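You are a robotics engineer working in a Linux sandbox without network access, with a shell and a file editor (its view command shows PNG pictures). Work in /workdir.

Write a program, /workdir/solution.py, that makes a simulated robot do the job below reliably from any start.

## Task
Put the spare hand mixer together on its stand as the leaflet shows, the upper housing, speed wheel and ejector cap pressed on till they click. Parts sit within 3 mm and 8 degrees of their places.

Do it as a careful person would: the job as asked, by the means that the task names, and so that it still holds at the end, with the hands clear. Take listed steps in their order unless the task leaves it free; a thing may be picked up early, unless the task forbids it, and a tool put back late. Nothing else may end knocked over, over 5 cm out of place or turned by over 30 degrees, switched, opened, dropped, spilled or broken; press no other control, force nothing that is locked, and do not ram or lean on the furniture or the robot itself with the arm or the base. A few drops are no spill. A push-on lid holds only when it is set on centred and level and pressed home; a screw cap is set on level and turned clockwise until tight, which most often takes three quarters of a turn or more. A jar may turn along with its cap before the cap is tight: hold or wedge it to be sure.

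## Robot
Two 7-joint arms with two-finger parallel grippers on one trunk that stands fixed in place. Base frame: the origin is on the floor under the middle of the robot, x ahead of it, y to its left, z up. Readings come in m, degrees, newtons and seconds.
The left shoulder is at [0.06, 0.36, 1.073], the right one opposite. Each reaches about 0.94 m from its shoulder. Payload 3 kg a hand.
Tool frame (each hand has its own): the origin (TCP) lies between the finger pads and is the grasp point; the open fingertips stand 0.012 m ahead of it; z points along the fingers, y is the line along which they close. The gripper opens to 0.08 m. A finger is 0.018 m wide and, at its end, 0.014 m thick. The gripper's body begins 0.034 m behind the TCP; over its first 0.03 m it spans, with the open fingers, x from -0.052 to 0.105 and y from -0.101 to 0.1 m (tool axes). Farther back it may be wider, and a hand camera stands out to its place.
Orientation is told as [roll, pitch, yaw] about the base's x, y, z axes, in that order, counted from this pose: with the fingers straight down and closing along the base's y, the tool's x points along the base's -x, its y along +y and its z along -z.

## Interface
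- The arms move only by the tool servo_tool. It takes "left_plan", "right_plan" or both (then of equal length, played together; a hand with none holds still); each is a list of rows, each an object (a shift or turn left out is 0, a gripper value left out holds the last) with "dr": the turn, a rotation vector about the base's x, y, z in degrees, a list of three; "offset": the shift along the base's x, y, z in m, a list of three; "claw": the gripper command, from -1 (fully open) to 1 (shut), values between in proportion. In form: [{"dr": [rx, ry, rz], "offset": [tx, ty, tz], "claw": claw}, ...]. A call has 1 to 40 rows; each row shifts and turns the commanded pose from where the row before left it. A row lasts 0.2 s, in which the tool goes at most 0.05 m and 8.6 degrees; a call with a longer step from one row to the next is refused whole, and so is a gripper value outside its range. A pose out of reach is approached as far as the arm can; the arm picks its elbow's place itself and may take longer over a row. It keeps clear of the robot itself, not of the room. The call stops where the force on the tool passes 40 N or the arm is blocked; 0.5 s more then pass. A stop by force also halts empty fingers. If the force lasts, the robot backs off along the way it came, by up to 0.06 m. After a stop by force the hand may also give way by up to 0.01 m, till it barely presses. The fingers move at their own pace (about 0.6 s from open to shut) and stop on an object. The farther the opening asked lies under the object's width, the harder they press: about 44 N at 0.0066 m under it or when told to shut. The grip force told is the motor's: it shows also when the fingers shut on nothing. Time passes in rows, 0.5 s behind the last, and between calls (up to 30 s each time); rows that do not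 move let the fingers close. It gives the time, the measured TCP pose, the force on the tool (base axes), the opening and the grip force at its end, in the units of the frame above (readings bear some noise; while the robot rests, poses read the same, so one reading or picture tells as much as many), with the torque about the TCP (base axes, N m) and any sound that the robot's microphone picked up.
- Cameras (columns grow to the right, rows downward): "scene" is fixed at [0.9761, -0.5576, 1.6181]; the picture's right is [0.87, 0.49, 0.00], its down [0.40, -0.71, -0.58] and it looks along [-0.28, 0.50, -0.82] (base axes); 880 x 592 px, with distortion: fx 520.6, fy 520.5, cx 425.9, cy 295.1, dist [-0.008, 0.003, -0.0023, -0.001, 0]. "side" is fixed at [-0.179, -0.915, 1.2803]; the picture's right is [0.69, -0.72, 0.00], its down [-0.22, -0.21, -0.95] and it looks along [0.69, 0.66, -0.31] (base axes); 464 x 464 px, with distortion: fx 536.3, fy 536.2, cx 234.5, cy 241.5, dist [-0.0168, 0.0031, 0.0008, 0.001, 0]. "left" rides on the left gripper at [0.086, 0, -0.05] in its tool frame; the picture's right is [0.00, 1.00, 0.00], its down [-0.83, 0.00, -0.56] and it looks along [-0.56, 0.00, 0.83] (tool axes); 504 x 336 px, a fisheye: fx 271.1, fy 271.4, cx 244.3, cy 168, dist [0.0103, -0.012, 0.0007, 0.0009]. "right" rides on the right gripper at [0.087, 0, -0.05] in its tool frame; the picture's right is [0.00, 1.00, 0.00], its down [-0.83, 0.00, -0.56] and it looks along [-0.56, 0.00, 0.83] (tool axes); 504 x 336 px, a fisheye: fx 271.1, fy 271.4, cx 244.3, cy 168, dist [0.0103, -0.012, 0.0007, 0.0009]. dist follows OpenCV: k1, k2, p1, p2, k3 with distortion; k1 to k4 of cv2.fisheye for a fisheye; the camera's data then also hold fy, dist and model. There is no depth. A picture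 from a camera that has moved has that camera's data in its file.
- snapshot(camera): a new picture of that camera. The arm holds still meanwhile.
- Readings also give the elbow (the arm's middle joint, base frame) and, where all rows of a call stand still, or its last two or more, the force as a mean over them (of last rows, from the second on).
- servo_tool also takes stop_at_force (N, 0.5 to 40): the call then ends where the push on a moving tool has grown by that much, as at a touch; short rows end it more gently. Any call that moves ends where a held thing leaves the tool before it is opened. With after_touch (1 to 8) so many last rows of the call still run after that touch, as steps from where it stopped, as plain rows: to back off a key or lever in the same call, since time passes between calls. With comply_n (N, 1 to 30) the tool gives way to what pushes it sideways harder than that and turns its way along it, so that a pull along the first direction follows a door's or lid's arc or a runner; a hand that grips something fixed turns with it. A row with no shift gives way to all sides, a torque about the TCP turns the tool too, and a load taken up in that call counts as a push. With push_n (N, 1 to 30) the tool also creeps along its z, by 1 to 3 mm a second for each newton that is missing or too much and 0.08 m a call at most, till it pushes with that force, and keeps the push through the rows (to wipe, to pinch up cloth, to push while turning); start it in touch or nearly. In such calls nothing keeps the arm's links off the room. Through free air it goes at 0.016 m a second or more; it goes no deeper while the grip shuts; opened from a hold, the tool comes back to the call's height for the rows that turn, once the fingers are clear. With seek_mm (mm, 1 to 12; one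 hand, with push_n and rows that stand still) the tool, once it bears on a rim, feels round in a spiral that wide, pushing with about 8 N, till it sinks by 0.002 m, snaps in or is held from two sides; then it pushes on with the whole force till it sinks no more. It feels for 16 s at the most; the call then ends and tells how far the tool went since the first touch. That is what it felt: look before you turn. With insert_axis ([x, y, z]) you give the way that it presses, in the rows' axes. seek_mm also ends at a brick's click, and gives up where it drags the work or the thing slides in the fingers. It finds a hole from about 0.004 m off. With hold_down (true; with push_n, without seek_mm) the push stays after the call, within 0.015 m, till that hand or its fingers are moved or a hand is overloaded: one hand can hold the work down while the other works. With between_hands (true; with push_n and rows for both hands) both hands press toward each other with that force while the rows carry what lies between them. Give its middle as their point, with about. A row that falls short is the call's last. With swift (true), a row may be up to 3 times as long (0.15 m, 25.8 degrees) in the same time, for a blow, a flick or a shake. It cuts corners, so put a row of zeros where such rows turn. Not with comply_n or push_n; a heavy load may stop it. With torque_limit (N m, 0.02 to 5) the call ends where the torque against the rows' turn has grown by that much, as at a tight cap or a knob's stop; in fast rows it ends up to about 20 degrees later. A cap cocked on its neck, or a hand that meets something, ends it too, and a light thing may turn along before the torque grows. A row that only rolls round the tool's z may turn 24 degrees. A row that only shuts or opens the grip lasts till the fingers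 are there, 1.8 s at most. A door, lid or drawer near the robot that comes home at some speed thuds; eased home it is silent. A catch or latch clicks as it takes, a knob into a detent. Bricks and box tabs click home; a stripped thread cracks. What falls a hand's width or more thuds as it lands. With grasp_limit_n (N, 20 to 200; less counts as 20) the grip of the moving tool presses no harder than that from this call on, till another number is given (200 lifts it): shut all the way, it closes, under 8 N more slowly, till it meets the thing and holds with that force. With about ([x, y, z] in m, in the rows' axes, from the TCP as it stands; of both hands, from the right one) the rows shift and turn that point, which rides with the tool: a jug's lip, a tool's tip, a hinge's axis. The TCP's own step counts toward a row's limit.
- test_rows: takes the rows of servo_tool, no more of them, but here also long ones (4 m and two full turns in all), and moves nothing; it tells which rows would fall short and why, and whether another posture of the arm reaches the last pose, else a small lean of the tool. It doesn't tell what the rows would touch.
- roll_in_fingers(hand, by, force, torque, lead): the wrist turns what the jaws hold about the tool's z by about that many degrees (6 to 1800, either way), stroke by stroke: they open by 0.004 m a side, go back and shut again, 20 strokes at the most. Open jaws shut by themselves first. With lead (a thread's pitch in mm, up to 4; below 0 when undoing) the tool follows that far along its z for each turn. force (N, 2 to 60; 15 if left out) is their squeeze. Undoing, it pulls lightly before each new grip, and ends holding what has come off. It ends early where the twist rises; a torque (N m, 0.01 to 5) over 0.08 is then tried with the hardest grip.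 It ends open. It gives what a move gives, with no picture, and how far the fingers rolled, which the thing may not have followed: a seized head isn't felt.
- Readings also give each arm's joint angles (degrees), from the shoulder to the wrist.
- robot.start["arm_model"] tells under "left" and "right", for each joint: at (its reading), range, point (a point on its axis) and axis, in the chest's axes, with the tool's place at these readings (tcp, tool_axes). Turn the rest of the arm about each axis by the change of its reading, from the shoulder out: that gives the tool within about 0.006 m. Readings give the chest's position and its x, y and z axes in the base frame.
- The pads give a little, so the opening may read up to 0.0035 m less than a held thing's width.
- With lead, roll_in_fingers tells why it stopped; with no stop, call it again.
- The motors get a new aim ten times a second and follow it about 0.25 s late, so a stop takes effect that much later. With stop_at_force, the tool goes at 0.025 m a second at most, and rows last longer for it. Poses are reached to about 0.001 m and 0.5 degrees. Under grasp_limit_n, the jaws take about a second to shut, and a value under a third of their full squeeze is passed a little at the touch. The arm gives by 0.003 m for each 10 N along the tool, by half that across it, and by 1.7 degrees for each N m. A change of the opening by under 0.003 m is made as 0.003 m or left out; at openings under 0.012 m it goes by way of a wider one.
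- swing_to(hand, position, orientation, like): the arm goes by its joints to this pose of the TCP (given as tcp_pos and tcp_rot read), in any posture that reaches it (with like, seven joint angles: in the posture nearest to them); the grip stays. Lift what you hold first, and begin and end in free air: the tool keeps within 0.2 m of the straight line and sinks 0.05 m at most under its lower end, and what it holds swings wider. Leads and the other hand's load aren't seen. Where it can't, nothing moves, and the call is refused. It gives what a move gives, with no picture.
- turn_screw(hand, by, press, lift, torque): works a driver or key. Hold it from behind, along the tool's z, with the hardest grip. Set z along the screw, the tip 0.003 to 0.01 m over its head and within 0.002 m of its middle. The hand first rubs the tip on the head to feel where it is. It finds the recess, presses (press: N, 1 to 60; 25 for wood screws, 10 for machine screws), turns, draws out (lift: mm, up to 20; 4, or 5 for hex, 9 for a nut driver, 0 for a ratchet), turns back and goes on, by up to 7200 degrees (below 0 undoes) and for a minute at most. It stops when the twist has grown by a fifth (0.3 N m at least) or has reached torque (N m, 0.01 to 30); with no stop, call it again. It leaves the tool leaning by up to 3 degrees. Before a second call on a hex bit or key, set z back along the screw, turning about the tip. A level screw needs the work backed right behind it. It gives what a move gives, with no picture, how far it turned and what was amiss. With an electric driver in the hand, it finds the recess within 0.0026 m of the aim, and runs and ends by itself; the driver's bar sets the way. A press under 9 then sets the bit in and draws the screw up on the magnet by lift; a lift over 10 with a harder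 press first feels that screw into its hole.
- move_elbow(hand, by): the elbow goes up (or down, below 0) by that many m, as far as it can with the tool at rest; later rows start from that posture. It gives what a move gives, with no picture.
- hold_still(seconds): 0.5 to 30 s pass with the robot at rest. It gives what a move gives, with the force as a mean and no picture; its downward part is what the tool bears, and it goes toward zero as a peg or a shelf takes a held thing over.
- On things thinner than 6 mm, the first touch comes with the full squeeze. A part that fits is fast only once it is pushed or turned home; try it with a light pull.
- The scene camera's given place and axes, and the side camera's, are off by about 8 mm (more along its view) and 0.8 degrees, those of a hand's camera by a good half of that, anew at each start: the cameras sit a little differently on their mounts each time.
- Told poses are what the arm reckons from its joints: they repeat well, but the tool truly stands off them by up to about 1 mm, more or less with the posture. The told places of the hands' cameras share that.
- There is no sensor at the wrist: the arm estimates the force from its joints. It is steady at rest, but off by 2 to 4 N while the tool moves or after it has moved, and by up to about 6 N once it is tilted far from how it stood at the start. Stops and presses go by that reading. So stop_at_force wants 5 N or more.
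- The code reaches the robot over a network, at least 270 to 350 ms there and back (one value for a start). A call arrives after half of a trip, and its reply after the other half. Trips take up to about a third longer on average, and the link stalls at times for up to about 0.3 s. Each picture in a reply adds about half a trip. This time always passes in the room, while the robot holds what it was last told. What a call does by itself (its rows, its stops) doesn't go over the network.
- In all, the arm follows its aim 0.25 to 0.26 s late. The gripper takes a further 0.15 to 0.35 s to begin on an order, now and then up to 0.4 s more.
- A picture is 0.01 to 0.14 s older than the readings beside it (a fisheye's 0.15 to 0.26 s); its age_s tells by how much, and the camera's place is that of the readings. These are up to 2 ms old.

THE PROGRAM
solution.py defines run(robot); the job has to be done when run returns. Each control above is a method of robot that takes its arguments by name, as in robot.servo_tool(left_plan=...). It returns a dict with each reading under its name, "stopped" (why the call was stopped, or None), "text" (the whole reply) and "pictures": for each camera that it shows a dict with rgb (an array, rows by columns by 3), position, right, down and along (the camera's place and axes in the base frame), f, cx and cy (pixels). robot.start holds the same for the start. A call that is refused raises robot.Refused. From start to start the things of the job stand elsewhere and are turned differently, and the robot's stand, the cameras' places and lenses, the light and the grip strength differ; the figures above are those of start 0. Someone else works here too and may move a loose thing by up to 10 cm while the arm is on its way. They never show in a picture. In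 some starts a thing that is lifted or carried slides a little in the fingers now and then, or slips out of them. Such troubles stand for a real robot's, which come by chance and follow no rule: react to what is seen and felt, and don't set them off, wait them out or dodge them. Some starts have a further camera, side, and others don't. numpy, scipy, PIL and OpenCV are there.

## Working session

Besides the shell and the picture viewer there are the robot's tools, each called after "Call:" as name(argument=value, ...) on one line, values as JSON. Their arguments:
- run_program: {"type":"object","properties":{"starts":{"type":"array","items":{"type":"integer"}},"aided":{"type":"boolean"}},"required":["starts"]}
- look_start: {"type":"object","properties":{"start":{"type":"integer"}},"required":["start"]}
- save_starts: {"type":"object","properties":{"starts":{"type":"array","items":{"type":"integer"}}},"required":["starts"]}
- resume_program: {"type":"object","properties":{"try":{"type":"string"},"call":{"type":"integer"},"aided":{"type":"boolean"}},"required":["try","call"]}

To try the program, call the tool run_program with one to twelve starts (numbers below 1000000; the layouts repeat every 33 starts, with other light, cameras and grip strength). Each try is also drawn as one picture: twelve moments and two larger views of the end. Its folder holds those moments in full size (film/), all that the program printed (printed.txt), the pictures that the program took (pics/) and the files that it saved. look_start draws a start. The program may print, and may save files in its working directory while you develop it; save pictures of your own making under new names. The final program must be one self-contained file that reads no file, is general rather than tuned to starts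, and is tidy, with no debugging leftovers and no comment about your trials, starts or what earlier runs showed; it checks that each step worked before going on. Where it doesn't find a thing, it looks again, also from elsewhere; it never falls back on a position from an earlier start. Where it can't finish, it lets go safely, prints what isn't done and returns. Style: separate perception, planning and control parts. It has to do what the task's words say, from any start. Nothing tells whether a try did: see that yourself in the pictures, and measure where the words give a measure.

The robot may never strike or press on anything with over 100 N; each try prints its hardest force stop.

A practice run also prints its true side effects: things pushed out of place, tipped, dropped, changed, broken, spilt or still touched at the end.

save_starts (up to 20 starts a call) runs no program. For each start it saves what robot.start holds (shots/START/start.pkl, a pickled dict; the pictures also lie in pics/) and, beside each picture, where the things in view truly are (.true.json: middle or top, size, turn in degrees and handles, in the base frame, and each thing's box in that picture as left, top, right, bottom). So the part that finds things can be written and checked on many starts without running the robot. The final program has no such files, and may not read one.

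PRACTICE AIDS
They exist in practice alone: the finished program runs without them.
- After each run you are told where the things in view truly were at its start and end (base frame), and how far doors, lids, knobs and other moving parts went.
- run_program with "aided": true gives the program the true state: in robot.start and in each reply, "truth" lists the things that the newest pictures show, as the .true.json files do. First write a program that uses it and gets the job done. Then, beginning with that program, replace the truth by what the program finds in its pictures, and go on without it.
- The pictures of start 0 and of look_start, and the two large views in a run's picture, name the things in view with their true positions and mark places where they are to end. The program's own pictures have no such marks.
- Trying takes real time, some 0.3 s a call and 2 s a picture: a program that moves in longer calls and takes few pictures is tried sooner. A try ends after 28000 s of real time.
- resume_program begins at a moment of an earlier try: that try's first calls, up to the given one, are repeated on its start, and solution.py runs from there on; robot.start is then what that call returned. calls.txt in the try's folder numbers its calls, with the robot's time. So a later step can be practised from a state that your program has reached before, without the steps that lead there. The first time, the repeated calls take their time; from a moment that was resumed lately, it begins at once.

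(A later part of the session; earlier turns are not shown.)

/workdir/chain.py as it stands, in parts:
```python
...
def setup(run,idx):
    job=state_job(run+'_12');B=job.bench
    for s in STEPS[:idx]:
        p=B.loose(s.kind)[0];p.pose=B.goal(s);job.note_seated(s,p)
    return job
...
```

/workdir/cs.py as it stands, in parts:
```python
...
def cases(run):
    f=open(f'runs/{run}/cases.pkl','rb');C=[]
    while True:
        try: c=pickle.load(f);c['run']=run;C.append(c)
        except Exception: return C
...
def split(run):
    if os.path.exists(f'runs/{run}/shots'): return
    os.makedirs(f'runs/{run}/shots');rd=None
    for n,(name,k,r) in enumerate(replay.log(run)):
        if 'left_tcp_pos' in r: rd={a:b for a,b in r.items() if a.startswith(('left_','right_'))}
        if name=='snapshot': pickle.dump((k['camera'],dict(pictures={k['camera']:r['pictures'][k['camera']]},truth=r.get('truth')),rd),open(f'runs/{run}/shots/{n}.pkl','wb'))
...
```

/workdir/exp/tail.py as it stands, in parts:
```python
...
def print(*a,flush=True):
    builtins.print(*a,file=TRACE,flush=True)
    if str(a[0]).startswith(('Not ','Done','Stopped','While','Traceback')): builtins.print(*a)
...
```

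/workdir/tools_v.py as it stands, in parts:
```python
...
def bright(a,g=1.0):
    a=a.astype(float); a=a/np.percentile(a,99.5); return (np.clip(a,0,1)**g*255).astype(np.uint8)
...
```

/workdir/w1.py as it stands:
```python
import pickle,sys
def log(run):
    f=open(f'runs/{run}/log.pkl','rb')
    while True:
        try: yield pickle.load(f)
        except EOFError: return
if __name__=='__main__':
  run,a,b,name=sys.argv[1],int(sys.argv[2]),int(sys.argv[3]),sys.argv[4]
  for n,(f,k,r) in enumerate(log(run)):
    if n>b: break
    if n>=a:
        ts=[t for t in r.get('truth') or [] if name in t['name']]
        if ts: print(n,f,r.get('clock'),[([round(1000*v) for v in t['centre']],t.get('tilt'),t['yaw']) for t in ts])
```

Call:
run_program(starts=[364,365,366,367,368,369,370,371], aided=true)

```text
start 364: the program ran to its end; ended at 268 s after 77 calls; force stops 0; side effects: none; picture: runs/028_start364/film.png
truly, at the start (base frame, m): lower mixer housing middle [0.636, 0.214, 0.757], turned -100.0 degrees; worm wheel middle [0.785, 0.269, 0.77], turned -81.0 degrees; brush holder middle [0.598, -0.306, 0.758], turned -65.0 degrees; spare beater middle [0.854, 0.325, 0.819], turned -81.0 degrees; worm wheel middle [0.794, 0.21, 0.77], turned -81.0 degrees; brush holder middle [0.641, -0.345, 0.758], turned -114.0 degrees; spare beater middle [0.866, 0.246, 0.819], turned -81.0 degrees; mixer motor middle [0.637, 0.001, 0.758], turned -122.0 degrees; speed switch middle [0.642, -0.422, 0.759], turned -76.0 degrees; ejector yoke middle [0.651, -0.207, 0.752], turned -74.0 degrees; ejector spring middle [0.777, 0.323, 0.756], turned -81.0 degrees; upper mixer housing middle [0.848, -0.417, 0.791], turned -67.0 degrees; speed wheel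 middle [0.666, -0.309, 0.747], turned -75.0 degrees; ejector cap middle [0.713, -0.448, 0.749], turned -102.0 degrees; mixer stand middle [0.764, -0.106, 0.763], turned -90.0 degrees; drying board middle [0.828, 0.25, 0.756], turned -81.0 degrees
truly, at the end (base frame, m): lower mixer housing middle [0.765, -0.09, 0.777], turned -90.0 degrees; worm wheel middle [0.785, 0.269, 0.77], turned -81.0 degrees; brush holder middle [0.598, -0.306, 0.758], turned -65.0 degrees; spare beater middle [0.854, 0.325, 0.819], turned -81.0 degrees; worm wheel middle [0.794, 0.21, 0.77], turned -81.0 degrees; brush holder middle [0.641, -0.345, 0.758], turned -114.0 degrees; spare beater middle [0.866, 0.246, 0.819], turned -81.0 degrees; mixer motor middle [0.637, 0.001, 0.758], turned -122.0 degrees; speed switch middle [0.642, -0.422, 0.759], turned -76.0 degrees; ejector yoke middle [0.651, -0.207, 0.752], turned -74.0 degrees; ejector spring middle [0.777, 0.323, 0.756], turned -81.0 degrees; upper mixer housing middle [0.765, -0.09, 0.84], turned -90.0 degrees; speed wheel middle [0.666, -0.309, 0.747], turned -75.0 degrees; ejector cap middle [0.703, -0.458, 0.749], turned -104.0 degrees
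Done: the mixer is assembled.

start 365: the program ran to its end; ended at 10084 s after 1671 calls; force stops 0; side effects: none; picture: runs/028_start365/film.png
truly, at the start (base frame, m): lower mixer housing middle [0.674, 0.229, 0.757], turned -78.0 degrees; worm wheel middle [0.8, 0.24, 0.77], turned -82.0 degrees; brush holder middle [0.602, -0.298, 0.758], turned -77.0 degrees; spare beater middle [0.87, 0.296, 0.819], turned -82.0 degrees; worm wheel middle [0.808, 0.181, 0.77], turned -82.0 degrees; brush holder middle [0.723, -0.364, 0.758], turned -95.0 degrees; spare beater middle [0.881, 0.216, 0.819], turned -82.0 degrees; mixer motor middle [0.659, -0.005, 0.758], turned -99.0 degrees; speed switch middle [0.631, -0.476, 0.759], turned -75.0 degrees; ejector yoke middle [0.657, -0.288, 0.752], turned -111.0 degrees; ejector spring middle [0.792, 0.294, 0.756], turned -82.0 degrees; upper mixer housing middle [0.838, -0.422, 0.791], turned -90.0 degrees; speed wheel middle [0.776, -0.29, 0.747], turned -118.0 degrees; ejector cap middle [0.706, -0.438, 0.749], turned -92.0 degrees; mixer stand middle [0.764, -0.106, 0.763], turned -90.0 degrees
truly, at the end (base frame, m): lower mixer housing middle [0.763, -0.089, 0.777], turned -90.0 degrees; worm wheel middle [0.8, 0.24, 0.77], turned -82.0 degrees; brush holder middle [0.602, -0.298, 0.758], turned -77.0 degrees; spare beater middle [0.87, 0.296, 0.819], turned -82.0 degrees; worm wheel middle [0.808, 0.181, 0.77], turned -82.0 degrees; brush holder middle [0.723, -0.364, 0.758], turned -95.0 degrees; spare beater middle [0.881, 0.216, 0.819], turned -82.0 degrees; mixer motor middle [0.659, -0.005, 0.758], turned -99.0 degrees; speed switch middle [0.631, -0.476, 0.759], turned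 -75.0 degrees; ejector yoke middle [0.657, -0.288, 0.752], turned -111.0 degrees; ejector spring middle [0.792, 0.294, 0.756], turned -82.0 degrees; upper mixer housing middle [0.88, -0.42, 0.768], turned -68.0 degrees; speed wheel middle [0.776, -0.29, 0.747], turned -118.0 degrees; ejector cap middle [0.706, -0.438, 0.749], turned -92.0 degrees
Not solved: 9 the upper housing could not be put in place
Stopped: the upper housing could not be put in place.
Not done: upper housing.

start 366: the program ran to its end; ended at 7737 s after 1314 calls; force stops 0; side effects: none; picture: runs/028_start366/film.png
truly, at the start (base frame, m): lower mixer housing middle [0.617, 0.131, 0.757], turned -96.0 degrees; worm wheel middle [0.775, 0.224, 0.77], turned -79.0 degrees; brush holder middle [0.69, -0.262, 0.758], turned -72.0 degrees; spare beater middle [0.842, 0.283, 0.819], turned -79.0 degrees; worm wheel middle [0.787, 0.165, 0.77], turned -79.0 degrees; brush holder middle [0.657, -0.278, 0.758], turned -58.0 degrees; spare beater middle [0.858, 0.204, 0.819], turned -79.0 degrees; mixer motor middle [0.63, -0.129, 0.758], turned -72.0 degrees; speed switch middle [0.599, -0.354, 0.759], turned -55.0 degrees; ejector yoke middle [0.603, -0.229, 0.752], turned -106.0 degrees; ejector spring middle [0.765, 0.278, 0.756], turned -79.0 degrees; upper mixer housing middle [0.865, -0.358, 0.791], turned -92.0 degrees; speed wheel middle [0.709, -0.343, 0.747], turned -75.0 degrees; ejector cap middle [0.774, -0.42, 0.749], turned -62.0 degrees; mixer stand middle [0.764, -0.106, 0.763], turned -90.0 degrees; drying board middle [0.819, 0.207, 0.756], turned -79.0 degrees
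truly, at the end (base frame, m): lower mixer housing middle [0.764, -0.091, 0.777], turned -90.0 degrees; worm wheel middle [0.775, 0.224, 0.77], turned -79.0 degrees; brush holder middle [0.69, -0.262, 0.758], turned -72.0 degrees; spare beater middle [0.842, 0.283, 0.819], turned -79.0 degrees; worm wheel middle [0.787, 0.165, 0.77], turned -79.0 degrees; brush holder middle [0.657, -0.278, 0.758], turned -58.0 degrees; spare beater middle [0.858, 0.204, 0.819], turned -79.0 degrees; mixer motor middle [0.63, -0.129, 0.758], turned -72.0 degrees; speed switch middle [0.599, -0.354, 0.759], turned -55.0 degrees; ejector yoke middle [0.603, -0.229, 0.752], turned -106.0 degrees; ejector spring middle [0.765, 0.278, 0.756], turned -79.0 degrees; upper mixer housing middle [0.979, -0.443, 0.768], turned -58.0 degrees; speed wheel middle [0.709, -0.343, 0.747], turned -75.0 degrees; ejector cap middle [0.774, -0.42, 0.749], turned -62.0 degrees
Not solved: 9 the upper housing could not be put in place
Stopped: the upper housing could not be put in place.
Not done: upper housing.

start 367: the program ran to its end; ended at 272 s after 80 calls; force stops 0; side effects: none; picture: runs/028_start367/film.png
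truly, at the start (base frame, m): lower mixer housing middle [0.632, 0.156, 0.757], turned -80.0 degrees; worm wheel middle [0.811, 0.272, 0.77], turned -92.0 degrees; brush holder middle [0.623, -0.286, 0.758], turned -74.0 degrees; spare beater middle [0.89, 0.315, 0.819], turned -92.0 degrees; worm wheel middle [0.809, 0.212, 0.77], turned -92.0 degrees; brush holder middle [0.731, -0.355, 0.758], turned -102.0 degrees; spare beater middle [0.887, 0.235, 0.819], turned -92.0 degrees; mixer motor middle [0.597, -0.038, 0.758], turned -100.0 degrees; speed switch middle [0.685, -0.453, 0.759], turned -123.0 degrees; ejector yoke middle [0.628, -0.146, 0.752], turned -91.0 degrees; ejector spring middle [0.813, 0.327, 0.756], turned -92.0 degrees; upper mixer housing middle [0.819, -0.409, 0.791], turned -74.0 degrees; speed wheel middle [0.599, -0.216, 0.747], turned -125.0 degrees; ejector cap middle [0.719, -0.404, 0.749], turned -106.0 degrees; mixer stand middle [0.764, -0.106, 0.763], turned -90.0 degrees
truly, at the end (base frame, m): lower mixer housing middle [0.765, -0.09, 0.777], turned -90.0 degrees; worm wheel middle [0.811, 0.272, 0.77], turned -92.0 degrees; brush holder middle [0.623, -0.286, 0.758], turned -74.0 degrees; spare beater middle [0.89, 0.315, 0.819], turned -92.0 degrees; worm wheel middle [0.809, 0.212, 0.77], turned -92.0 degrees; brush holder middle [0.731, -0.355, 0.758], turned -102.0 degrees; spare beater middle [0.887, 0.235, 0.819], turned -92.0 degrees; mixer motor middle [0.597, -0.038, 0.758], turned -100.0 degrees; speed switch middle [0.685, -0.453, 0.759], turned -123.0 degrees; ejector yoke middle [0.628, -0.146, 0.752], turned -91.0 degrees; ejector spring middle [0.813, 0.327, 0.756], turned -92.0 degrees; upper mixer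 housing middle [0.765, -0.09, 0.84], turned -90.0 degrees; speed wheel middle [0.599, -0.216, 0.747], turned -125.0 degrees; ejector cap middle [0.719, -0.404, 0.749], turned -106.0 degrees
Done: the mixer is assembled.

start 368: the program ran to its end; ended at 798 s after 221 calls; force stops 0; side effects: none; picture: runs/028_start368/film.png
truly, at the start (base frame, m): lower mixer housing middle [0.614, 0.129, 0.757], turned -93.0 degrees; worm wheel middle [0.785, 0.236, 0.77], turned -70.0 degrees; brush holder middle [0.639, -0.291, 0.758], turned -56.0 degrees; spare beater middle [0.842, 0.305, 0.819], turned -70.0 degrees; worm wheel middle [0.806, 0.18, 0.77], turned -70.0 degrees; brush holder middle [0.586, -0.283, 0.758], turned -122.0 degrees; spare beater middle [0.87, 0.23, 0.819], turned -70.0 degrees; mixer motor middle [0.61, -0.119, 0.758], turned -94.0 degrees; speed switch middle [0.662, -0.435, 0.759], turned -89.0 degrees; ejector yoke middle [0.61, -0.237, 0.752], turned -75.0 degrees; ejector spring middle [0.766, 0.288, 0.756], turned -70.0 degrees; upper mixer housing middle [0.884, -0.341, 0.791], turned -85.0 degrees; speed wheel middle [0.666, -0.182, 0.747], turned -54.0 degrees; ejector cap middle [0.749, -0.38, 0.749], turned -55.0 degrees; mixer stand middle [0.764, -0.106, 0.763], turned -90.0 degrees; drying board middle [0.831, 0.226, 0.756], turned -70.0 degrees
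truly, at the end (base frame, m): lower mixer housing middle [0.764, -0.09, 0.777], turned -89.0 degrees; worm wheel middle [0.781, -0.039, 0.788], turned -99.0 degrees; brush holder middle [0.639, -0.291, 0.758], turned -56.0 degrees; spare beater middle [0.841, 0.306, 0.819], turned -70.0 degrees; worm wheel middle [0.805, 0.18, 0.77], turned -70.0 degrees; brush holder middle [0.586, -0.283, 0.758], turned -122.0 degrees; spare beater middle [0.869, 0.231, 0.819], turned -70.0 degrees; mixer motor middle [0.764, -0.086, 0.782], turned -90.0 degrees; speed switch middle [0.766, -0.164, 0.783], turned 91.0 degrees; ejector yoke middle [0.61, -0.237, 0.752], turned -75.0 degrees; ejector spring middle [0.766, 0.289, 0.756], turned -70.0 degrees; upper mixer housing middle [0.885, -0.341, 0.791], turned -85.0 degrees; speed wheel middle [0.666, -0.182, 0.747], turned -54.0 degrees; ejector cap middle [0.749, -0.38, 0.749], turned -55.0 degrees
Done: the mixer is assembled.

start 369: the program ran to its end; ended at 781 s after 220 calls; force stops 0; side effects: none; picture: runs/028_start369/film.png
truly, at the start (base frame, m): lower mixer housing middle [0.648, 0.217, 0.757], turned -73.0 degrees; worm wheel middle [0.823, 0.248, 0.77], turned -100.0 degrees; brush holder middle [0.633, -0.258, 0.758], turned -104.0 degrees; spare beater middle [0.907, 0.28, 0.819], turned -100.0 degrees; worm wheel middle [0.813, 0.189, 0.77], turned -100.0 degrees; brush holder middle [0.62, -0.29, 0.758], turned -124.0 degrees; spare beater middle [0.893, 0.201, 0.819], turned -100.0 degrees; mixer motor middle [0.65, -0.067, 0.758], turned -78.0 degrees; speed switch middle [0.718, -0.434, 0.759], turned -74.0 degrees; ejector yoke middle [0.628, -0.175, 0.752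], turned -69.0 degrees; ejector spring middle [0.832, 0.302, 0.756], turned -100.0 degrees; upper mixer housing middle [0.811, -0.386, 0.791], turned -87.0 degrees; speed wheel middle [0.661, -0.323, 0.747], turned -109.0 degrees; ejector cap middle [0.73, -0.332, 0.749], turned -120.0 degrees; mixer stand middle [0.764, -0.106, 0.763], turned -90.0 degrees
truly, at the end (base frame, m): lower mixer housing middle [0.765, -0.09, 0.777], turned -90.0 degrees; worm wheel middle [0.823, 0.248, 0.77], turned -100.0 degrees; brush holder middle [0.785, -0.123, 0.782], turned 91.0 degrees; spare beater middle [0.907, 0.28, 0.819], turned -100.0 degrees; worm wheel middle [0.813, 0.189, 0.77], turned -100.0 degrees; brush holder middle [0.62, -0.29, 0.758], turned -124.0 degrees; spare beater middle [0.893, 0.201, 0.819], turned -100.0 degrees; mixer motor middle [0.764, -0.087, 0.782], turned -90.0 degrees; speed switch middle [0.765, -0.164, 0.783], turned 90.0 degrees; ejector yoke middle [0.628, -0.175, 0.752], turned -69.0 degrees; ejector spring middle [0.832, 0.302, 0.756], turned -100.0 degrees; upper mixer housing middle [0.811, -0.386, 0.791], turned -87.0 degrees; speed wheel middle [0.661, -0.323, 0.747], turned -109.0 degrees; ejector cap middle [0.73, -0.332, 0.749], turned -120.0 degrees
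Done: the mixer is assembled.

start 370: the program ran to its end; ended at 1818 s after 429 calls; force stops 0; side effects: none; picture: runs/028_start370/film.png
truly, at the start (base frame, m): lower mixer housing middle [0.658, 0.183, 0.757], turned -82.0 degrees; worm wheel middle [0.78, 0.223, 0.77], turned -99.0 degrees; brush holder middle [0.687, -0.356, 0.758], turned -67.0 degrees; spare beater middle [0.863, 0.255, 0.819], turned -99.0 degrees; worm wheel middle [0.77, 0.164, 0.77], turned -99.0 degrees; brush holder middle [0.604, -0.336, 0.758], turned -88.0 degrees; spare beater middle [0.85, 0.176, 0.819], turned -99.0 degrees; mixer motor middle [0.62, -0.019, 0.758], turned -110.0 degrees; speed switch middle [0.585, -0.389, 0.759], turned -86.0 degrees; ejector yoke middle [0.6, -0.145, 0.752], turned -102.0 degrees; ejector spring middle [0.789, 0.277, 0.756], turned -99.0 degrees; upper mixer housing middle [0.84, -0.422, 0.791], turned -89.0 degrees; speed wheel middle [0.668, -0.256, 0.747], turned -109.0 degrees; ejector cap middle [0.832, -0.295, 0.749], turned -113.0 degrees; mixer stand middle [0.764, -0.106, 0.763], turned -90.0 degrees; drying board middle [0.815, 0.192, 0.756], turned -99.0 degrees
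truly, at the end (base frame, m): lower mixer housing middle [0.764, -0.09, 0.777], turned -90.0 degrees; worm wheel middle [0.78, 0.223, 0.77], turned -99.0 degrees; brush holder middle [0.687, -0.356, 0.758], turned -67.0 degrees; spare beater middle [0.815, 0.111, 0.761], turned -129.0 degrees; worm wheel middle [0.77, 0.164, 0.77], turned -99.0 degrees; brush holder middle [0.604, -0.336, 0.758], turned -88.0 degrees; spare beater middle [0.792, -0.208, 0.831], turned -180.0 degrees; mixer motor middle [0.62, -0.019, 0.758], turned -110.0 degrees; speed switch middle [0.585, -0.389, 0.759], turned -86.0 degrees; ejector yoke middle [0.6, -0.145, 0.752], turned -102.0 degrees; ejector spring middle [0.789, 0.277, 0.756], turned -99.0 degrees; upper mixer housing middle [0.764, -0.09, 0.84], turned -90.0 degrees; speed wheel middle [0.764, -0.07, 0.889], turned -96.0 degrees; ejector cap middle [1.005, -0.387, 0.749], turned 115.0 degrees
Not solved: 10 the ejector cap is not to be found
Done: the mixer is assembled.

start 371: the program ran to its end; ended at 793 s after 244 calls; force stops 0; side effects: none; picture: runs/028_start371/film.png
truly, at the start (base frame, m): lower mixer housing middle [0.657, 0.186, 0.757], turned -94.0 degrees; worm wheel middle [0.76, 0.231, 0.77], turned -92.0 degrees; brush holder middle [0.669, -0.315, 0.758], turned -124.0 degrees; spare beater middle [0.839, 0.273, 0.819], turned -92.0 degrees; worm wheel middle [0.758, 0.171, 0.77], turned -92.0 degrees; brush holder middle [0.6, -0.396, 0.758], turned -64.0 degrees; spare beater middle [0.836, 0.193, 0.819], turned -92.0 degrees; mixer motor middle [0.628, -0.109, 0.758], turned -96.0 degrees; speed switch middle [0.639, -0.481, 0.759], turned -114.0 degrees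; ejector yoke middle [0.646, -0.231, 0.752], turned -122.0 degrees; ejector spring middle [0.762, 0.286, 0.756], turned -92.0 degrees; upper mixer housing middle [0.881, -0.367, 0.791], turned -104.0 degrees; speed wheel middle [0.72, -0.327, 0.747], turned -59.0 degrees; ejector cap middle [0.789, -0.269, 0.749], turned -67.0 degrees; drying board middle [0.799, 0.205, 0.756], turned -92.0 degrees; mixer stand middle [0.764, -0.106, 0.763], turned -90.0 degrees
truly, at the end (base frame, m): lower mixer housing middle [0.764, -0.09, 0.777], turned -90.0 degrees; worm wheel middle [0.76, 0.231, 0.77], turned -92.0 degrees; brush holder middle [0.669, -0.315, 0.758], turned -124.0 degrees; spare beater middle [0.792, -0.208, 0.831], turned -176.0 degrees; worm wheel middle [0.758, 0.171, 0.77], turned -87.0 degrees; brush holder middle [0.6, -0.396, 0.758], turned -64.0 degrees; spare beater middle [0.875, 0.135, 0.755], turned -72.0 degrees; mixer motor middle [0.628, -0.109, 0.758], turned -96.0 degrees; speed switch middle [0.639, -0.481, 0.759], turned -114.0 degrees; ejector yoke middle [0.646, -0.231, 0.752], turned -122.0 degrees; ejector spring middle [0.762, 0.286, 0.756], turned -92.0 degrees; upper mixer housing middle [0.764, -0.09, 0.84], turned -90.0 degrees; speed wheel middle [0.764, -0.07, 0.889], turned 75.0 degrees; ejector cap middle [0.764, -0.034, 0.891], turned -75.0 degrees
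Done: the mixer is assembled.
```

```bash
cd /workdir; for s in 365 366; do echo "--- $s"; grep "shove\|Setback\|put down\|TEST\|plan\|gripped" runs/028_start$s/trace.txt | sed 's/  */ /g' | cut -c1-150 | head -24; grep retrieve runs/028_start$s/trace.txt | head -5 | cut -c1-120; done; for s in 368 369 370 371; do echo "--- $s"; grep "shove\|Setback" runs/028_start$s/trace.txt | grep -v "slipped out\|test shove" | sed 's/  */ /g' | cut -c1-150 | head -24; done
```

```text
--- 365
[11] plan left 1.37 (6.5, 0.65, 'seat', 15.0) [ 0.1 -0.3 -1. ] [[ 0.3 0. -1. ]
[18] gripped 5.70 6.50 [ 0.8 0. -0. 0. 0.2 -0. ]
[33] plan right 1.61 (26, 0.128, 'seat', 15.0) [-0. -0.1 -1. ] [[ 0.1 -0. -1. ]
[38] gripped 25.80 26 [ 0.2 0. 0.3 -0. -0.2 0. ]
 TEST DROP upper housing call 1 row 9 of 23
Setback: the upper housing has slipped out.
[158] plan right 3.08 (26, 2.0, 'seat', 15.0) [ 0.4 -0.2 -0.9] [[-0.5 0. -0.9]
Setback: the upper housing is not where it was.
[290] plan right 2.17 (26, 0.65, 'seat', 15.0) [ 0.1 -0.2 -1. ] [[-0.3 0. -1. ]
Setback: the upper housing is not where it was.
[415] plan right 2.44 (26, 1.168, 'seat', 15.0) [ 0.1 -0.3 -1. ] [[-0.4 0. -0.9]
Setback: the upper housing is not where it was.
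[541] shove None None
Setback: no hand could take the upper housing where it was.
[655] plan right 0.83 (26, 0.65, 'seat', 15.0) [ 0.3 -0. -0.9] [[-0.3 0. -1. ]
Setback: the upper housing is not where it was.
[800] shove None None
Setback: no hand could take the upper housing where it was.
[916] shove None None
Setback: no hand could take the upper housing where it was.
[1037] plan right 2.00 (26, 0.65, 'seat', 15.0) [ 0.1 -0.2 -1. ] [[-0.3 0. -1. ]
Setback: the upper housing is not where it was.
[1163] shove None None
Setback: test shove.
[55] retrieve [ 850.2 -417.1  785. ] 0.30 err[-20.1  -4.3  29.9] yaw179 lean3/113
[85] retrieve [ 827.2 -122.   884. ] 0.28 err[ 53.6 121.8  30.9] yaw-52 lean4/113
[99] retrieve [ 698. -128.  887.] 0.13 err[-84.3 164.3 161. ] yaw87 lean52/113
[107] retrieve [836. 136. 824.] 0.31 err[-37.6 394.9  45.3] yaw-133 lean2/113
[113] retrieve [686. 208. 842.] 0.23 err[-175.5  446.3   34.1] yaw61 lean11/113
--- 366
[11] plan right 0.00 (6.5, 0.0, 'seat', 15.0) [ 0. 0. -1.] [[ 0. 0. -1.]
[16] gripped 5.90 6.50 [-0.1 0. 0.8 0. 0.3 -0. ]
[30] plan right 37.60 (28.550173788585717, 10.545172923168678, 'free', 15.0) [ 0.2 -0. -1. ] [[-0. 0.2 -1. ]
[35] gripped 28.00 28.55 [ 0.2 0. 1. 0. -0.1 0. ]
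[37] put down 6.10 0.00 [ 670. -530. 740.] 0.00 [-0.1 -0.1 -1. ]
 TEST DROP upper housing call 1 row 8 of 37
Setback: the upper housing has slipped out.
[51] shove right (130.97736351441625, array([[ 0.4, 0. , -0.9],
[54] shoved err[ 10.3 -36.1 -1.1] yaw-43 lean113/113 [ 0.7 0.6 -0.7 0. 0.2 -0.1]
Setback: test shove.
[72] shove right (129.67681153629263, array([[ 0.4, 0. , -0.9],
[75] shoved err[-25. 8.4 0.9] yaw14 lean113/113 [-1.4 -0. -0.2 -0.2 -0.1 0. ]
Setback: no hand could take the upper housing where it was.
[189] shove right (132.22450492777548, array([[ 0.4, 0. , -0.9],
[192] shoved err[-13.1 30.8 1. ] yaw25 lean113/113 [ 0.3 -0.5 -0.6 -0.1 -0. 0.2]
Setback: no hand could take the upper housing where it was.
[305] plan right 48.22 (32.98849109883503, 16.154787659905836, 'free', 15.0) [ 0.5 -0.2 -0.8] [[-0.4 -0.4 -0.9]
Setback: the upper housing is not where it was.
[437] plan right 52.04 (32.63413329408664, 21.144811938878274, 'free', 15.0) [ 0.5 0.1 -0.9] [[ 0.3 -0.5 -0.9]
Setback: the upper housing is not where it was.
[559] plan right 52.39 (60.3550995640631, 21.621283888661093, 'free', 15.0) [ 0.5 -0.2 -0.8] [[ 0.4 0.4 -0.8]
Setback: the upper housing is not where it was.
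[678] shove None None
Setback: no hand could take the upper housing where it was.
[49] retrieve [ 924.8 -380.9  782. ] 0.59 err[ 1.3  0.6 -0.1] yaw0 lean113/113
[57] retrieve [ 949.3 -352.1  767.9] 0.34 err[-16.5  -6.8  27.5] yaw1 lean3/113
[70] retrieve [ 911.2 -316.   782. ] 0.53 err[ 1.   1.5 -0.1] yaw-0 lean113/113
[78] retrieve [ 940.  -365.6  768.9] 0.28 err[-35.   -9.2  23.4] yaw158 lean0/113
[102] retrieve [ 836. -352.  824.] 0.58 err[0.9 0.5 1. ] yaw-0 lean113/113
--- 368
[170] shove right (51.10753852920925, array([[ 0.4, 0. , -0.9],
[173] shoved err[14.8 14.2 0. ] yaw61 lean90/90 [ 0. -0.5 0. -0.3 0.1 0.1]
--- 369
[127] shove right (35.303029480868, array([[ 0. , 0. , -1. ],
[130] shoved err[-0.9 3.2 0. ] yaw-34 lean90/90 [ 0.5 -0.7 -0.2 -0.4 -0.2 -0.5]
--- 370
[207] shove None None
Setback: no hand could take the speed wheel where it was.
[219] shove None None
Setback: the speed wheel is not where it was.
[296] shove None None
Setback: no hand could take the speed wheel where it was.
[308] shove None None
Setback: no hand could take the speed wheel where it was.
[380] shove None None
--- 371
[192] shove left (126.74424356948823, array([[ 0. , 0. , -1. ],
[196] shoved err[-8.2 -2.9 -0.5] yaw7 lean86/87 [-0.1 -0.5 0.3 0.3 0.1 -0. ]
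```

```bash
cd /workdir && python w1.py 028_start366 37 76 upper | awk '{k=$4$5$6$7$8; if(k!=p)print; p=k}' | cut -c1-100; python w1.py 028_start366 186 193 upper | awk '{k=$4$5$6$7$8; if(k!=p)print; p=k}' | cut -c1-100; grep -A2 "shove right" runs/028_start366/trace.txt | tr -d '\n' | sed 's/  */ /g; s/\[[0-9]*\] shove/\n&/g' | cut -c1-220; echo; python w1.py 028_start365 38 46 upper | awk '{k=$4$5$6$7$8; if(k!=p)print; p=k}' | cut -c1-100; ls -la --time-style=full-iso runs/028_start36[4-9]/trace.txt runs/028_start37*/trace.txt | awk '{print $7,$9}'
```

```text
37 servo_tool 122.9 [([868, -359, 815], 6, -90.0)]
38 servo_tool 126.2 [([949, -400, 772], 111, -98.0)]
39 servo_tool 128.1 [([948, -401, 768], 113, -97.0)]
54 servo_tool 208.0 [([939, -316, 769], 113, -89.0)]
75 servo_tool 305.9 [([965, -374, 768], 113, -69.0)]
186 snapshot None [([965, -374, 768], 113, -69.0)]
192 servo_tool 948.5 [([979, -443, 768], 113, -58.0)]

[51] shove right (130.97736351441625, array([[ 0.4, 0. , -0.9], [ 898. , -515.2, 791.6]]), array([ 898. , -425.4, 791.6]))
[54] shoved err[ 10.3 -36.1 -1.1] yaw-43 lean113/113 [ 0.7 0.6 -0.7 0. 0.2 -0.1]--
[72] shove right (129.67681153629263, array([[ 0.4, 0. , -0.9], [ 892.4, -195. , 798.7]]), array([ 892.4, -284.8, 798.7]))
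[75] shoved err[-25. 8.4 0.9] yaw14 lean113/113 [-1.4 -0. -0.2 -0.2 -0.1 0. ]--
[189] shove right (132.22450492777548, array([[ 0.4, 0. , -0.9], [ 900.6, -271.6, 796.1]]), array([ 900.6, -361.3, 796.1]))
[192] shoved err[-13.1 30.8 1. ] yaw25 lean113/113 [ 0.3 -0.5 -0.6 -0.1 -0. 0.2]

38 servo_tool 137.9 [([838, -422, 792], 0, -90.0)]
40 servo_tool 140.9 [([837, -422, 816], 0, -90.0)]
41 servo_tool 142.6 [([900, -426, 783], 88, -87.0)]
42 servo_tool 144.1 [([880, -420, 768], 113, -68.0)]
01:23:13.627757538 runs/028_start364/trace.txt
04:28:42.295257762 runs/028_start365/trace.txt
03:48:01.891367358 runs/028_start366/trace.txt
01:22:27.311759618 runs/028_start367/trace.txt
01:34:24.330093383 runs/028_start368/trace.txt
01:33:10.235730745 runs/028_start369/trace.txt
01:51:20.971681761 runs/028_start370/trace.txt
01:33:27.743775452 runs/028_start371/trace.txt
```

```bash
cd /workdir && export OMP_NUM_THREADS=1 OPENBLAS_NUM_THREADS=1 && cat er.py; cat > w10.py <<'E'
from v7 import *
rows=[]
for run,n0 in (('028_start365',55),('028_start366',57),('028_start366',49)):
    split(run)
    c=[c for c in cases(run) if c['f']=='retrieve' and c['n'][-1]>=n0][0]
    bench,V,A=setup(c);t=[t for v in V for t in v.truth if 'upper' in t['name']][-1];p=1000*np.array(t['centre']);print(p,t.get('tilt'),t['yaw'],A[1],len(V))
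    rows.append(np.hstack([np.ascontiguousarray(bright(v.rgb,.8)[::-1,::-1]) for v in V]+[np.zeros_like(V[0].rgb)]*(3-len(V))))
cv2.imwrite('view/w4.png',cv2.resize(np.vstack(rows)[...,::-1],None,fx=.8,fy=.8,interpolation=cv2.INTER_AREA))
E
python w10.py
```

```text
"""er.py [kinds] [tags]: retrieval against the truth"""
from cs import *
from multiprocessing import Pool
def right(b,V):
    e,t=err(b,V);l=lean(b.pose)
    if b.kind in(SPRING,BRUSH): l,t=min(l,180-l),min(t,180-t)
    return np.linalg.norm(e)<(6 if b.kind is not BEATER else 8) and abs(l-t)<12
def one(c):
    bench,V,(kind,spot,guesses)=setup(c);t0=time.time()
    there=any(KIND.get(t['name']) is kind and np.linalg.norm(1000*np.array(t['centre'])-spot)<kind.shape.radius*1.2+8 and all(np.linalg.norm(1000*np.array(t['centre'])-b.centre())>8 for b in bench.all(kind)) for v in V for t in v.truth)
    value,b=bench.retrieve(V,kind,spot,guesses);ok=right(b,V)
    good=max([t[0] for t in bench.trials if right(t[1],V)],default=0);bad=max([(t[0],lean(t[1].pose)) for t in bench.trials if not right(t[1],V) and not kind.alike(t[1].pose,b.pose) or not ok],default=(0,0))
    pickle.dump([(t[0],t[1].pose,right(t[1],V)) for t in bench.trials],open(f'/tmp/trials_{tag(c)}.pkl','wb'))
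    e,t=err(b,V)
    return kind.name,f"{tag(c)}{'' if ok else ' none' if not there else ' WRONG'} {good:.2f}/{bad[0]:.2f}"+('' if ok and good>bad[0]+.06 or not there else f'(lean {lean(b.pose):.0f}/{t} rival {bad[1]:.0f})'),time.time()-t0
if __name__=='__main__':
    kinds=sys.argv[1].split(',') if len(sys.argv)>1 and sys.argv[1] else None
    C=[c for c in select('retrieve',kinds) if not(c['run']=='025_start340' and c['n'][-1]>494) and(len(sys.argv)<3 or tag(c) in sys.argv[2].split(','))];R=Pool(2).map(one,C,1)
    for k in dict.fromkeys(r[0] for r in R): print(k,'%.0fs:'%np.mean([r[2] for r in R if r[0]==k]),' | '.join(r[1] for r in R if r[0]==k))
[ 880. -420.  768.] 113 -68.0 [ 850.23 -417.08  785.  ] 3
[ 939. -316.  769.] 113 -89.0 [ 949.28 -352.12  767.86] 1
[ 948. -401.  768.] 113 -97.0 [ 924.82 -380.87  782.  ] 2
```

View /workdir/view/w4.png

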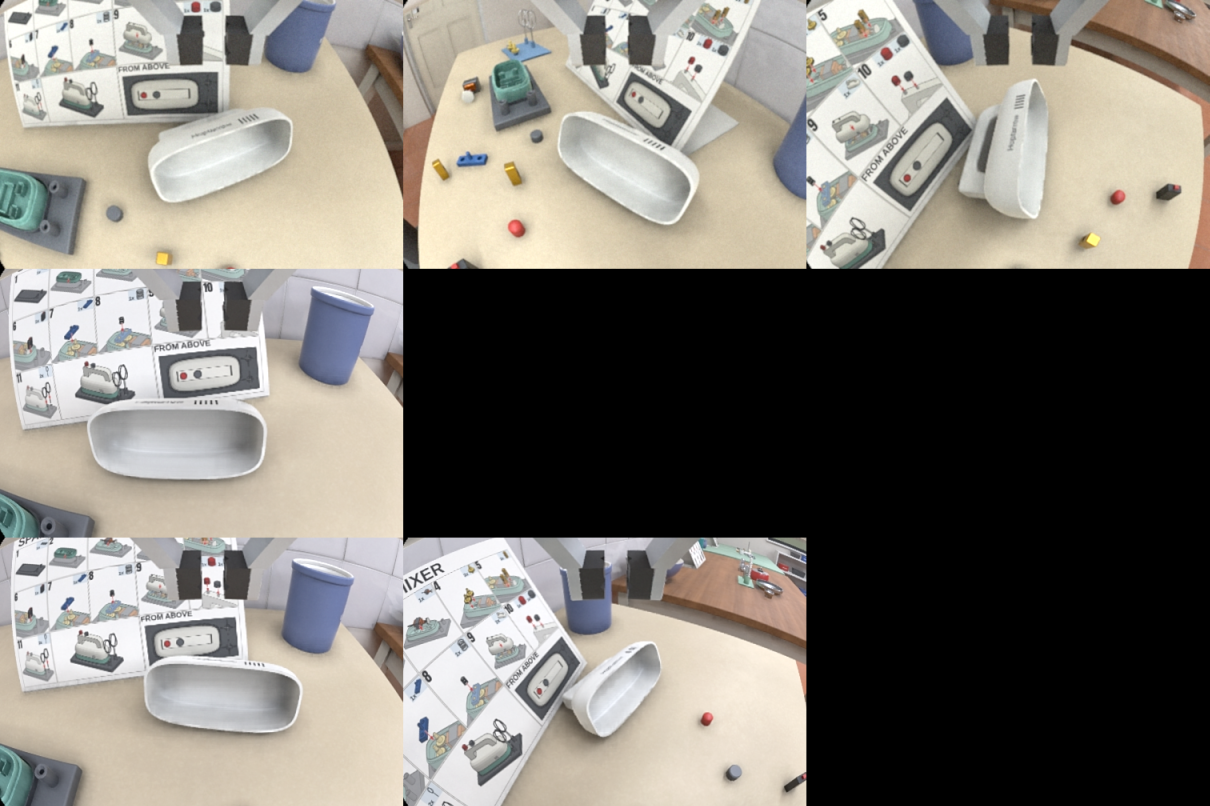

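```bash
cd /workdir && sed -n 25,165p src/b_mesh.py | grep -n "def loft" -A42; grep -n "def encloses" -A14 src/b_mesh.py; sed -n 25,37p src/c_shapes.py; grep -h "retrieve" -A1 runs/02[5-8]*/trace.txt | grep -B1 "plan .*(2[01]\(\.[0-9]*\)\?, " | grep retrieve | sed 's/\[(.*)\] //' | cut -c1-110 | tail -20
```

```text
25:    def loft(self, rings, at=np.eye(4), caps=(True, True), crease=1.0, rim=1.0):
26-        """Adds the skin over anticlockwise rings, listed up the outside and down the inside."""
27-        rings = apply(at, np.array(rings))
28-        after = np.roll(rings, -1, axis=1)
29-        quads = np.stack([rings[:-1], after[:-1], after[1:], rings[1:]], axis=2)
30-        normals = unit(np.cross(quads[:, :, 2] - quads[:, :, 0], quads[:, :, 3] - quads[:, :, 1]))
31-        axis = np.tile(at[:3, 2], (1, rings.shape[1], 1))
32-        below = np.concatenate([-axis if caps[0] else normals[:1], normals])
33-        above = np.concatenate([normals, axis if caps[1] else normals[-1:]])
34-        self.add_edges(rings, after, below, above, crease, rim)
35-        self.add_edges(rings[:-1], rings[1:], np.roll(normals, 1, axis=1), normals, crease, rim)
36-        faces = [self.quads, quads.reshape(-1, 4, 3)]
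37-        for ring, capped in zip((rings[0][::-1], rings[-1]), caps):
38-            if capped:
39-                faces.append(np.array([ring[[i, i + 1, -i - 2, -i - 1]] for i in range(len(ring) // 2 - 1)]))
40-        self.quads = np.concatenate(faces)
41-        self.solids.append(rings.reshape(-1, 3))
42-        return self
43-
44-    def lathe(self, profile, at=np.eye(4), count=20, **options):
45-        return self.loft([circle(radius, z, count) for radius, z in profile], at, **options)
46-
47-    def box(self, length, width, low, high, at=np.eye(4), fillet=0.0, **options):
48-        if fillet == 0:
49-            return self.loft([rectangle(length, width, z) for z in (low, high)], at, **options)
50-        steps = [(1.0, 0.0), (0.293, 0.293), (0.0, 1.0)]
51-        levels = [(inset, low + rise * fillet) for inset, rise in steps]
52-        levels += [(inset, high - rise * fillet) for inset, rise in steps[::-1]]
53-        return self.loft([rectangle(length - 2 * fillet * inset, width - 2 * fillet * inset, z,
54-                                    fillet * (1.01 - inset)) for inset, z in levels], at, **options)
55-
56-    def outline(self, ring, at=np.eye(4), weight=1.0):
57-        """Adds a closed line that is drawn on a face whose normal is the z axis of at."""
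58-        ring = apply(at, ring)
59-        normal = np.tile(at[:3, 2], (len(ring), 1))
60-        self.add_edges(ring, np.roll(ring, -1, axis=0), normal, normal, weight, 0.0, drawn=True)
61-        return self
62-
63-    def line(self, start, end, normal, weight=1.0):
64-        """Adds a straight line that is drawn on a face with this normal."""
65-        start, end, normal = (np.array(v, float) for v in (start, end, normal))
66-        self.add_edges(start, end, normal, normal, weight, 0.0, drawn=True)
67-        return self
133:    def encloses(self, points):
134-        """Tells for each point whether it lies well inside this shape."""
135-        inside = np.all((points > self.bounds[0]) & (points < self.bounds[1]), axis=1)
136-        for eye in self.middle + 1000 * np.r_[np.eye(3), -np.eye(3)]:
137-            inside[inside] = self.hides(eye, points[inside], 1.5)
138-        return inside
139-
140-    def edges_seen_from(self, eye):
141-        """Points, tangents, weights and outward directions (zero at creases) of edges that face the eye."""
142-        point, tangent, left, right = (self.samples[:, i:i + 3] for i in (0, 3, 6, 9))
143-        a, b = (np.sum(normal * (eye - point), axis=1) > 0 for normal in (left, right))
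144-        weight = np.where(a != b, self.samples[:, 13], self.samples[:, 12] * a)
145-        keep = weight > 0
146-        return point[keep], tangent[keep], weight[keep], ((left + right) * (a != b)[:, None])[keep]
147-
def lower_housing_shape():
    wall = [(89.5, 38.5, 0), (92.3, 41.2, 3), (92.3, 41.2, 27.6), (88.6, 37.7, 27.9), (88.6, 37.7, 31.5),
            (87.9, 36.5, 33.8), (86, 34.9, 33.8), (86, 34.9, 26), (89, 38, 24), (89, 38, 4)]
    shape = Shape(2.0).loft([oval(*level) for level in wall], caps=(True, False))
    for y in (-17.5, 17.5):
        shape.lathe([(7.9, 4), (7.9, 16.8), (4.3, 16.8), (4.3, 4)], shift(-50, y), caps=(False, False))
    for x, y, length, width, top in ((0, 0, 33.4, 51.4, 14.7), (74, 0, 19.2, 33.4, 15.6),
                                     (33.5, -19.5, 19.4, 21.4, 14.7), (33.5, 19.5, 19.4, 21.4, 14.7)):
        flaps = [(4, 4), (0, top), (3.4, top), (6.4, 4)]
        shape.loft([rectangle(length - less, width - less, z) for less, z in flaps], shift(x, y),
                   caps=(False, False), crease=0.5, rim=0.5)
    return shape

[317] retrieve [ 669.7 -404.7  746.9] 0.84 err[ 1.1  0.3 -0.2] yaw0 lean0/0
[556] retrieve [766.7 -99.  847.5] 0.52 err[-317.5  428.6   97.8] yaw0 lean66/90
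[347] retrieve [763.6 -71.1 888.2] 0.88 err[ 1.1  0.1 -0.2] yaw0 lean0/0
[262] retrieve [623. -52. 791.] 0.44 err[-107.6  110.5   15.2] yaw0 lean90/0
[332] retrieve [ 703.5 -172.3  776. ] 0.37 err[ 0.9  0.2 -1. ] yaw0 lean0/0
[142] retrieve [ 722.  -311.4  749. ] 0.91 err[ 0.5  0.7 -0.2] yaw0 lean0/0
```

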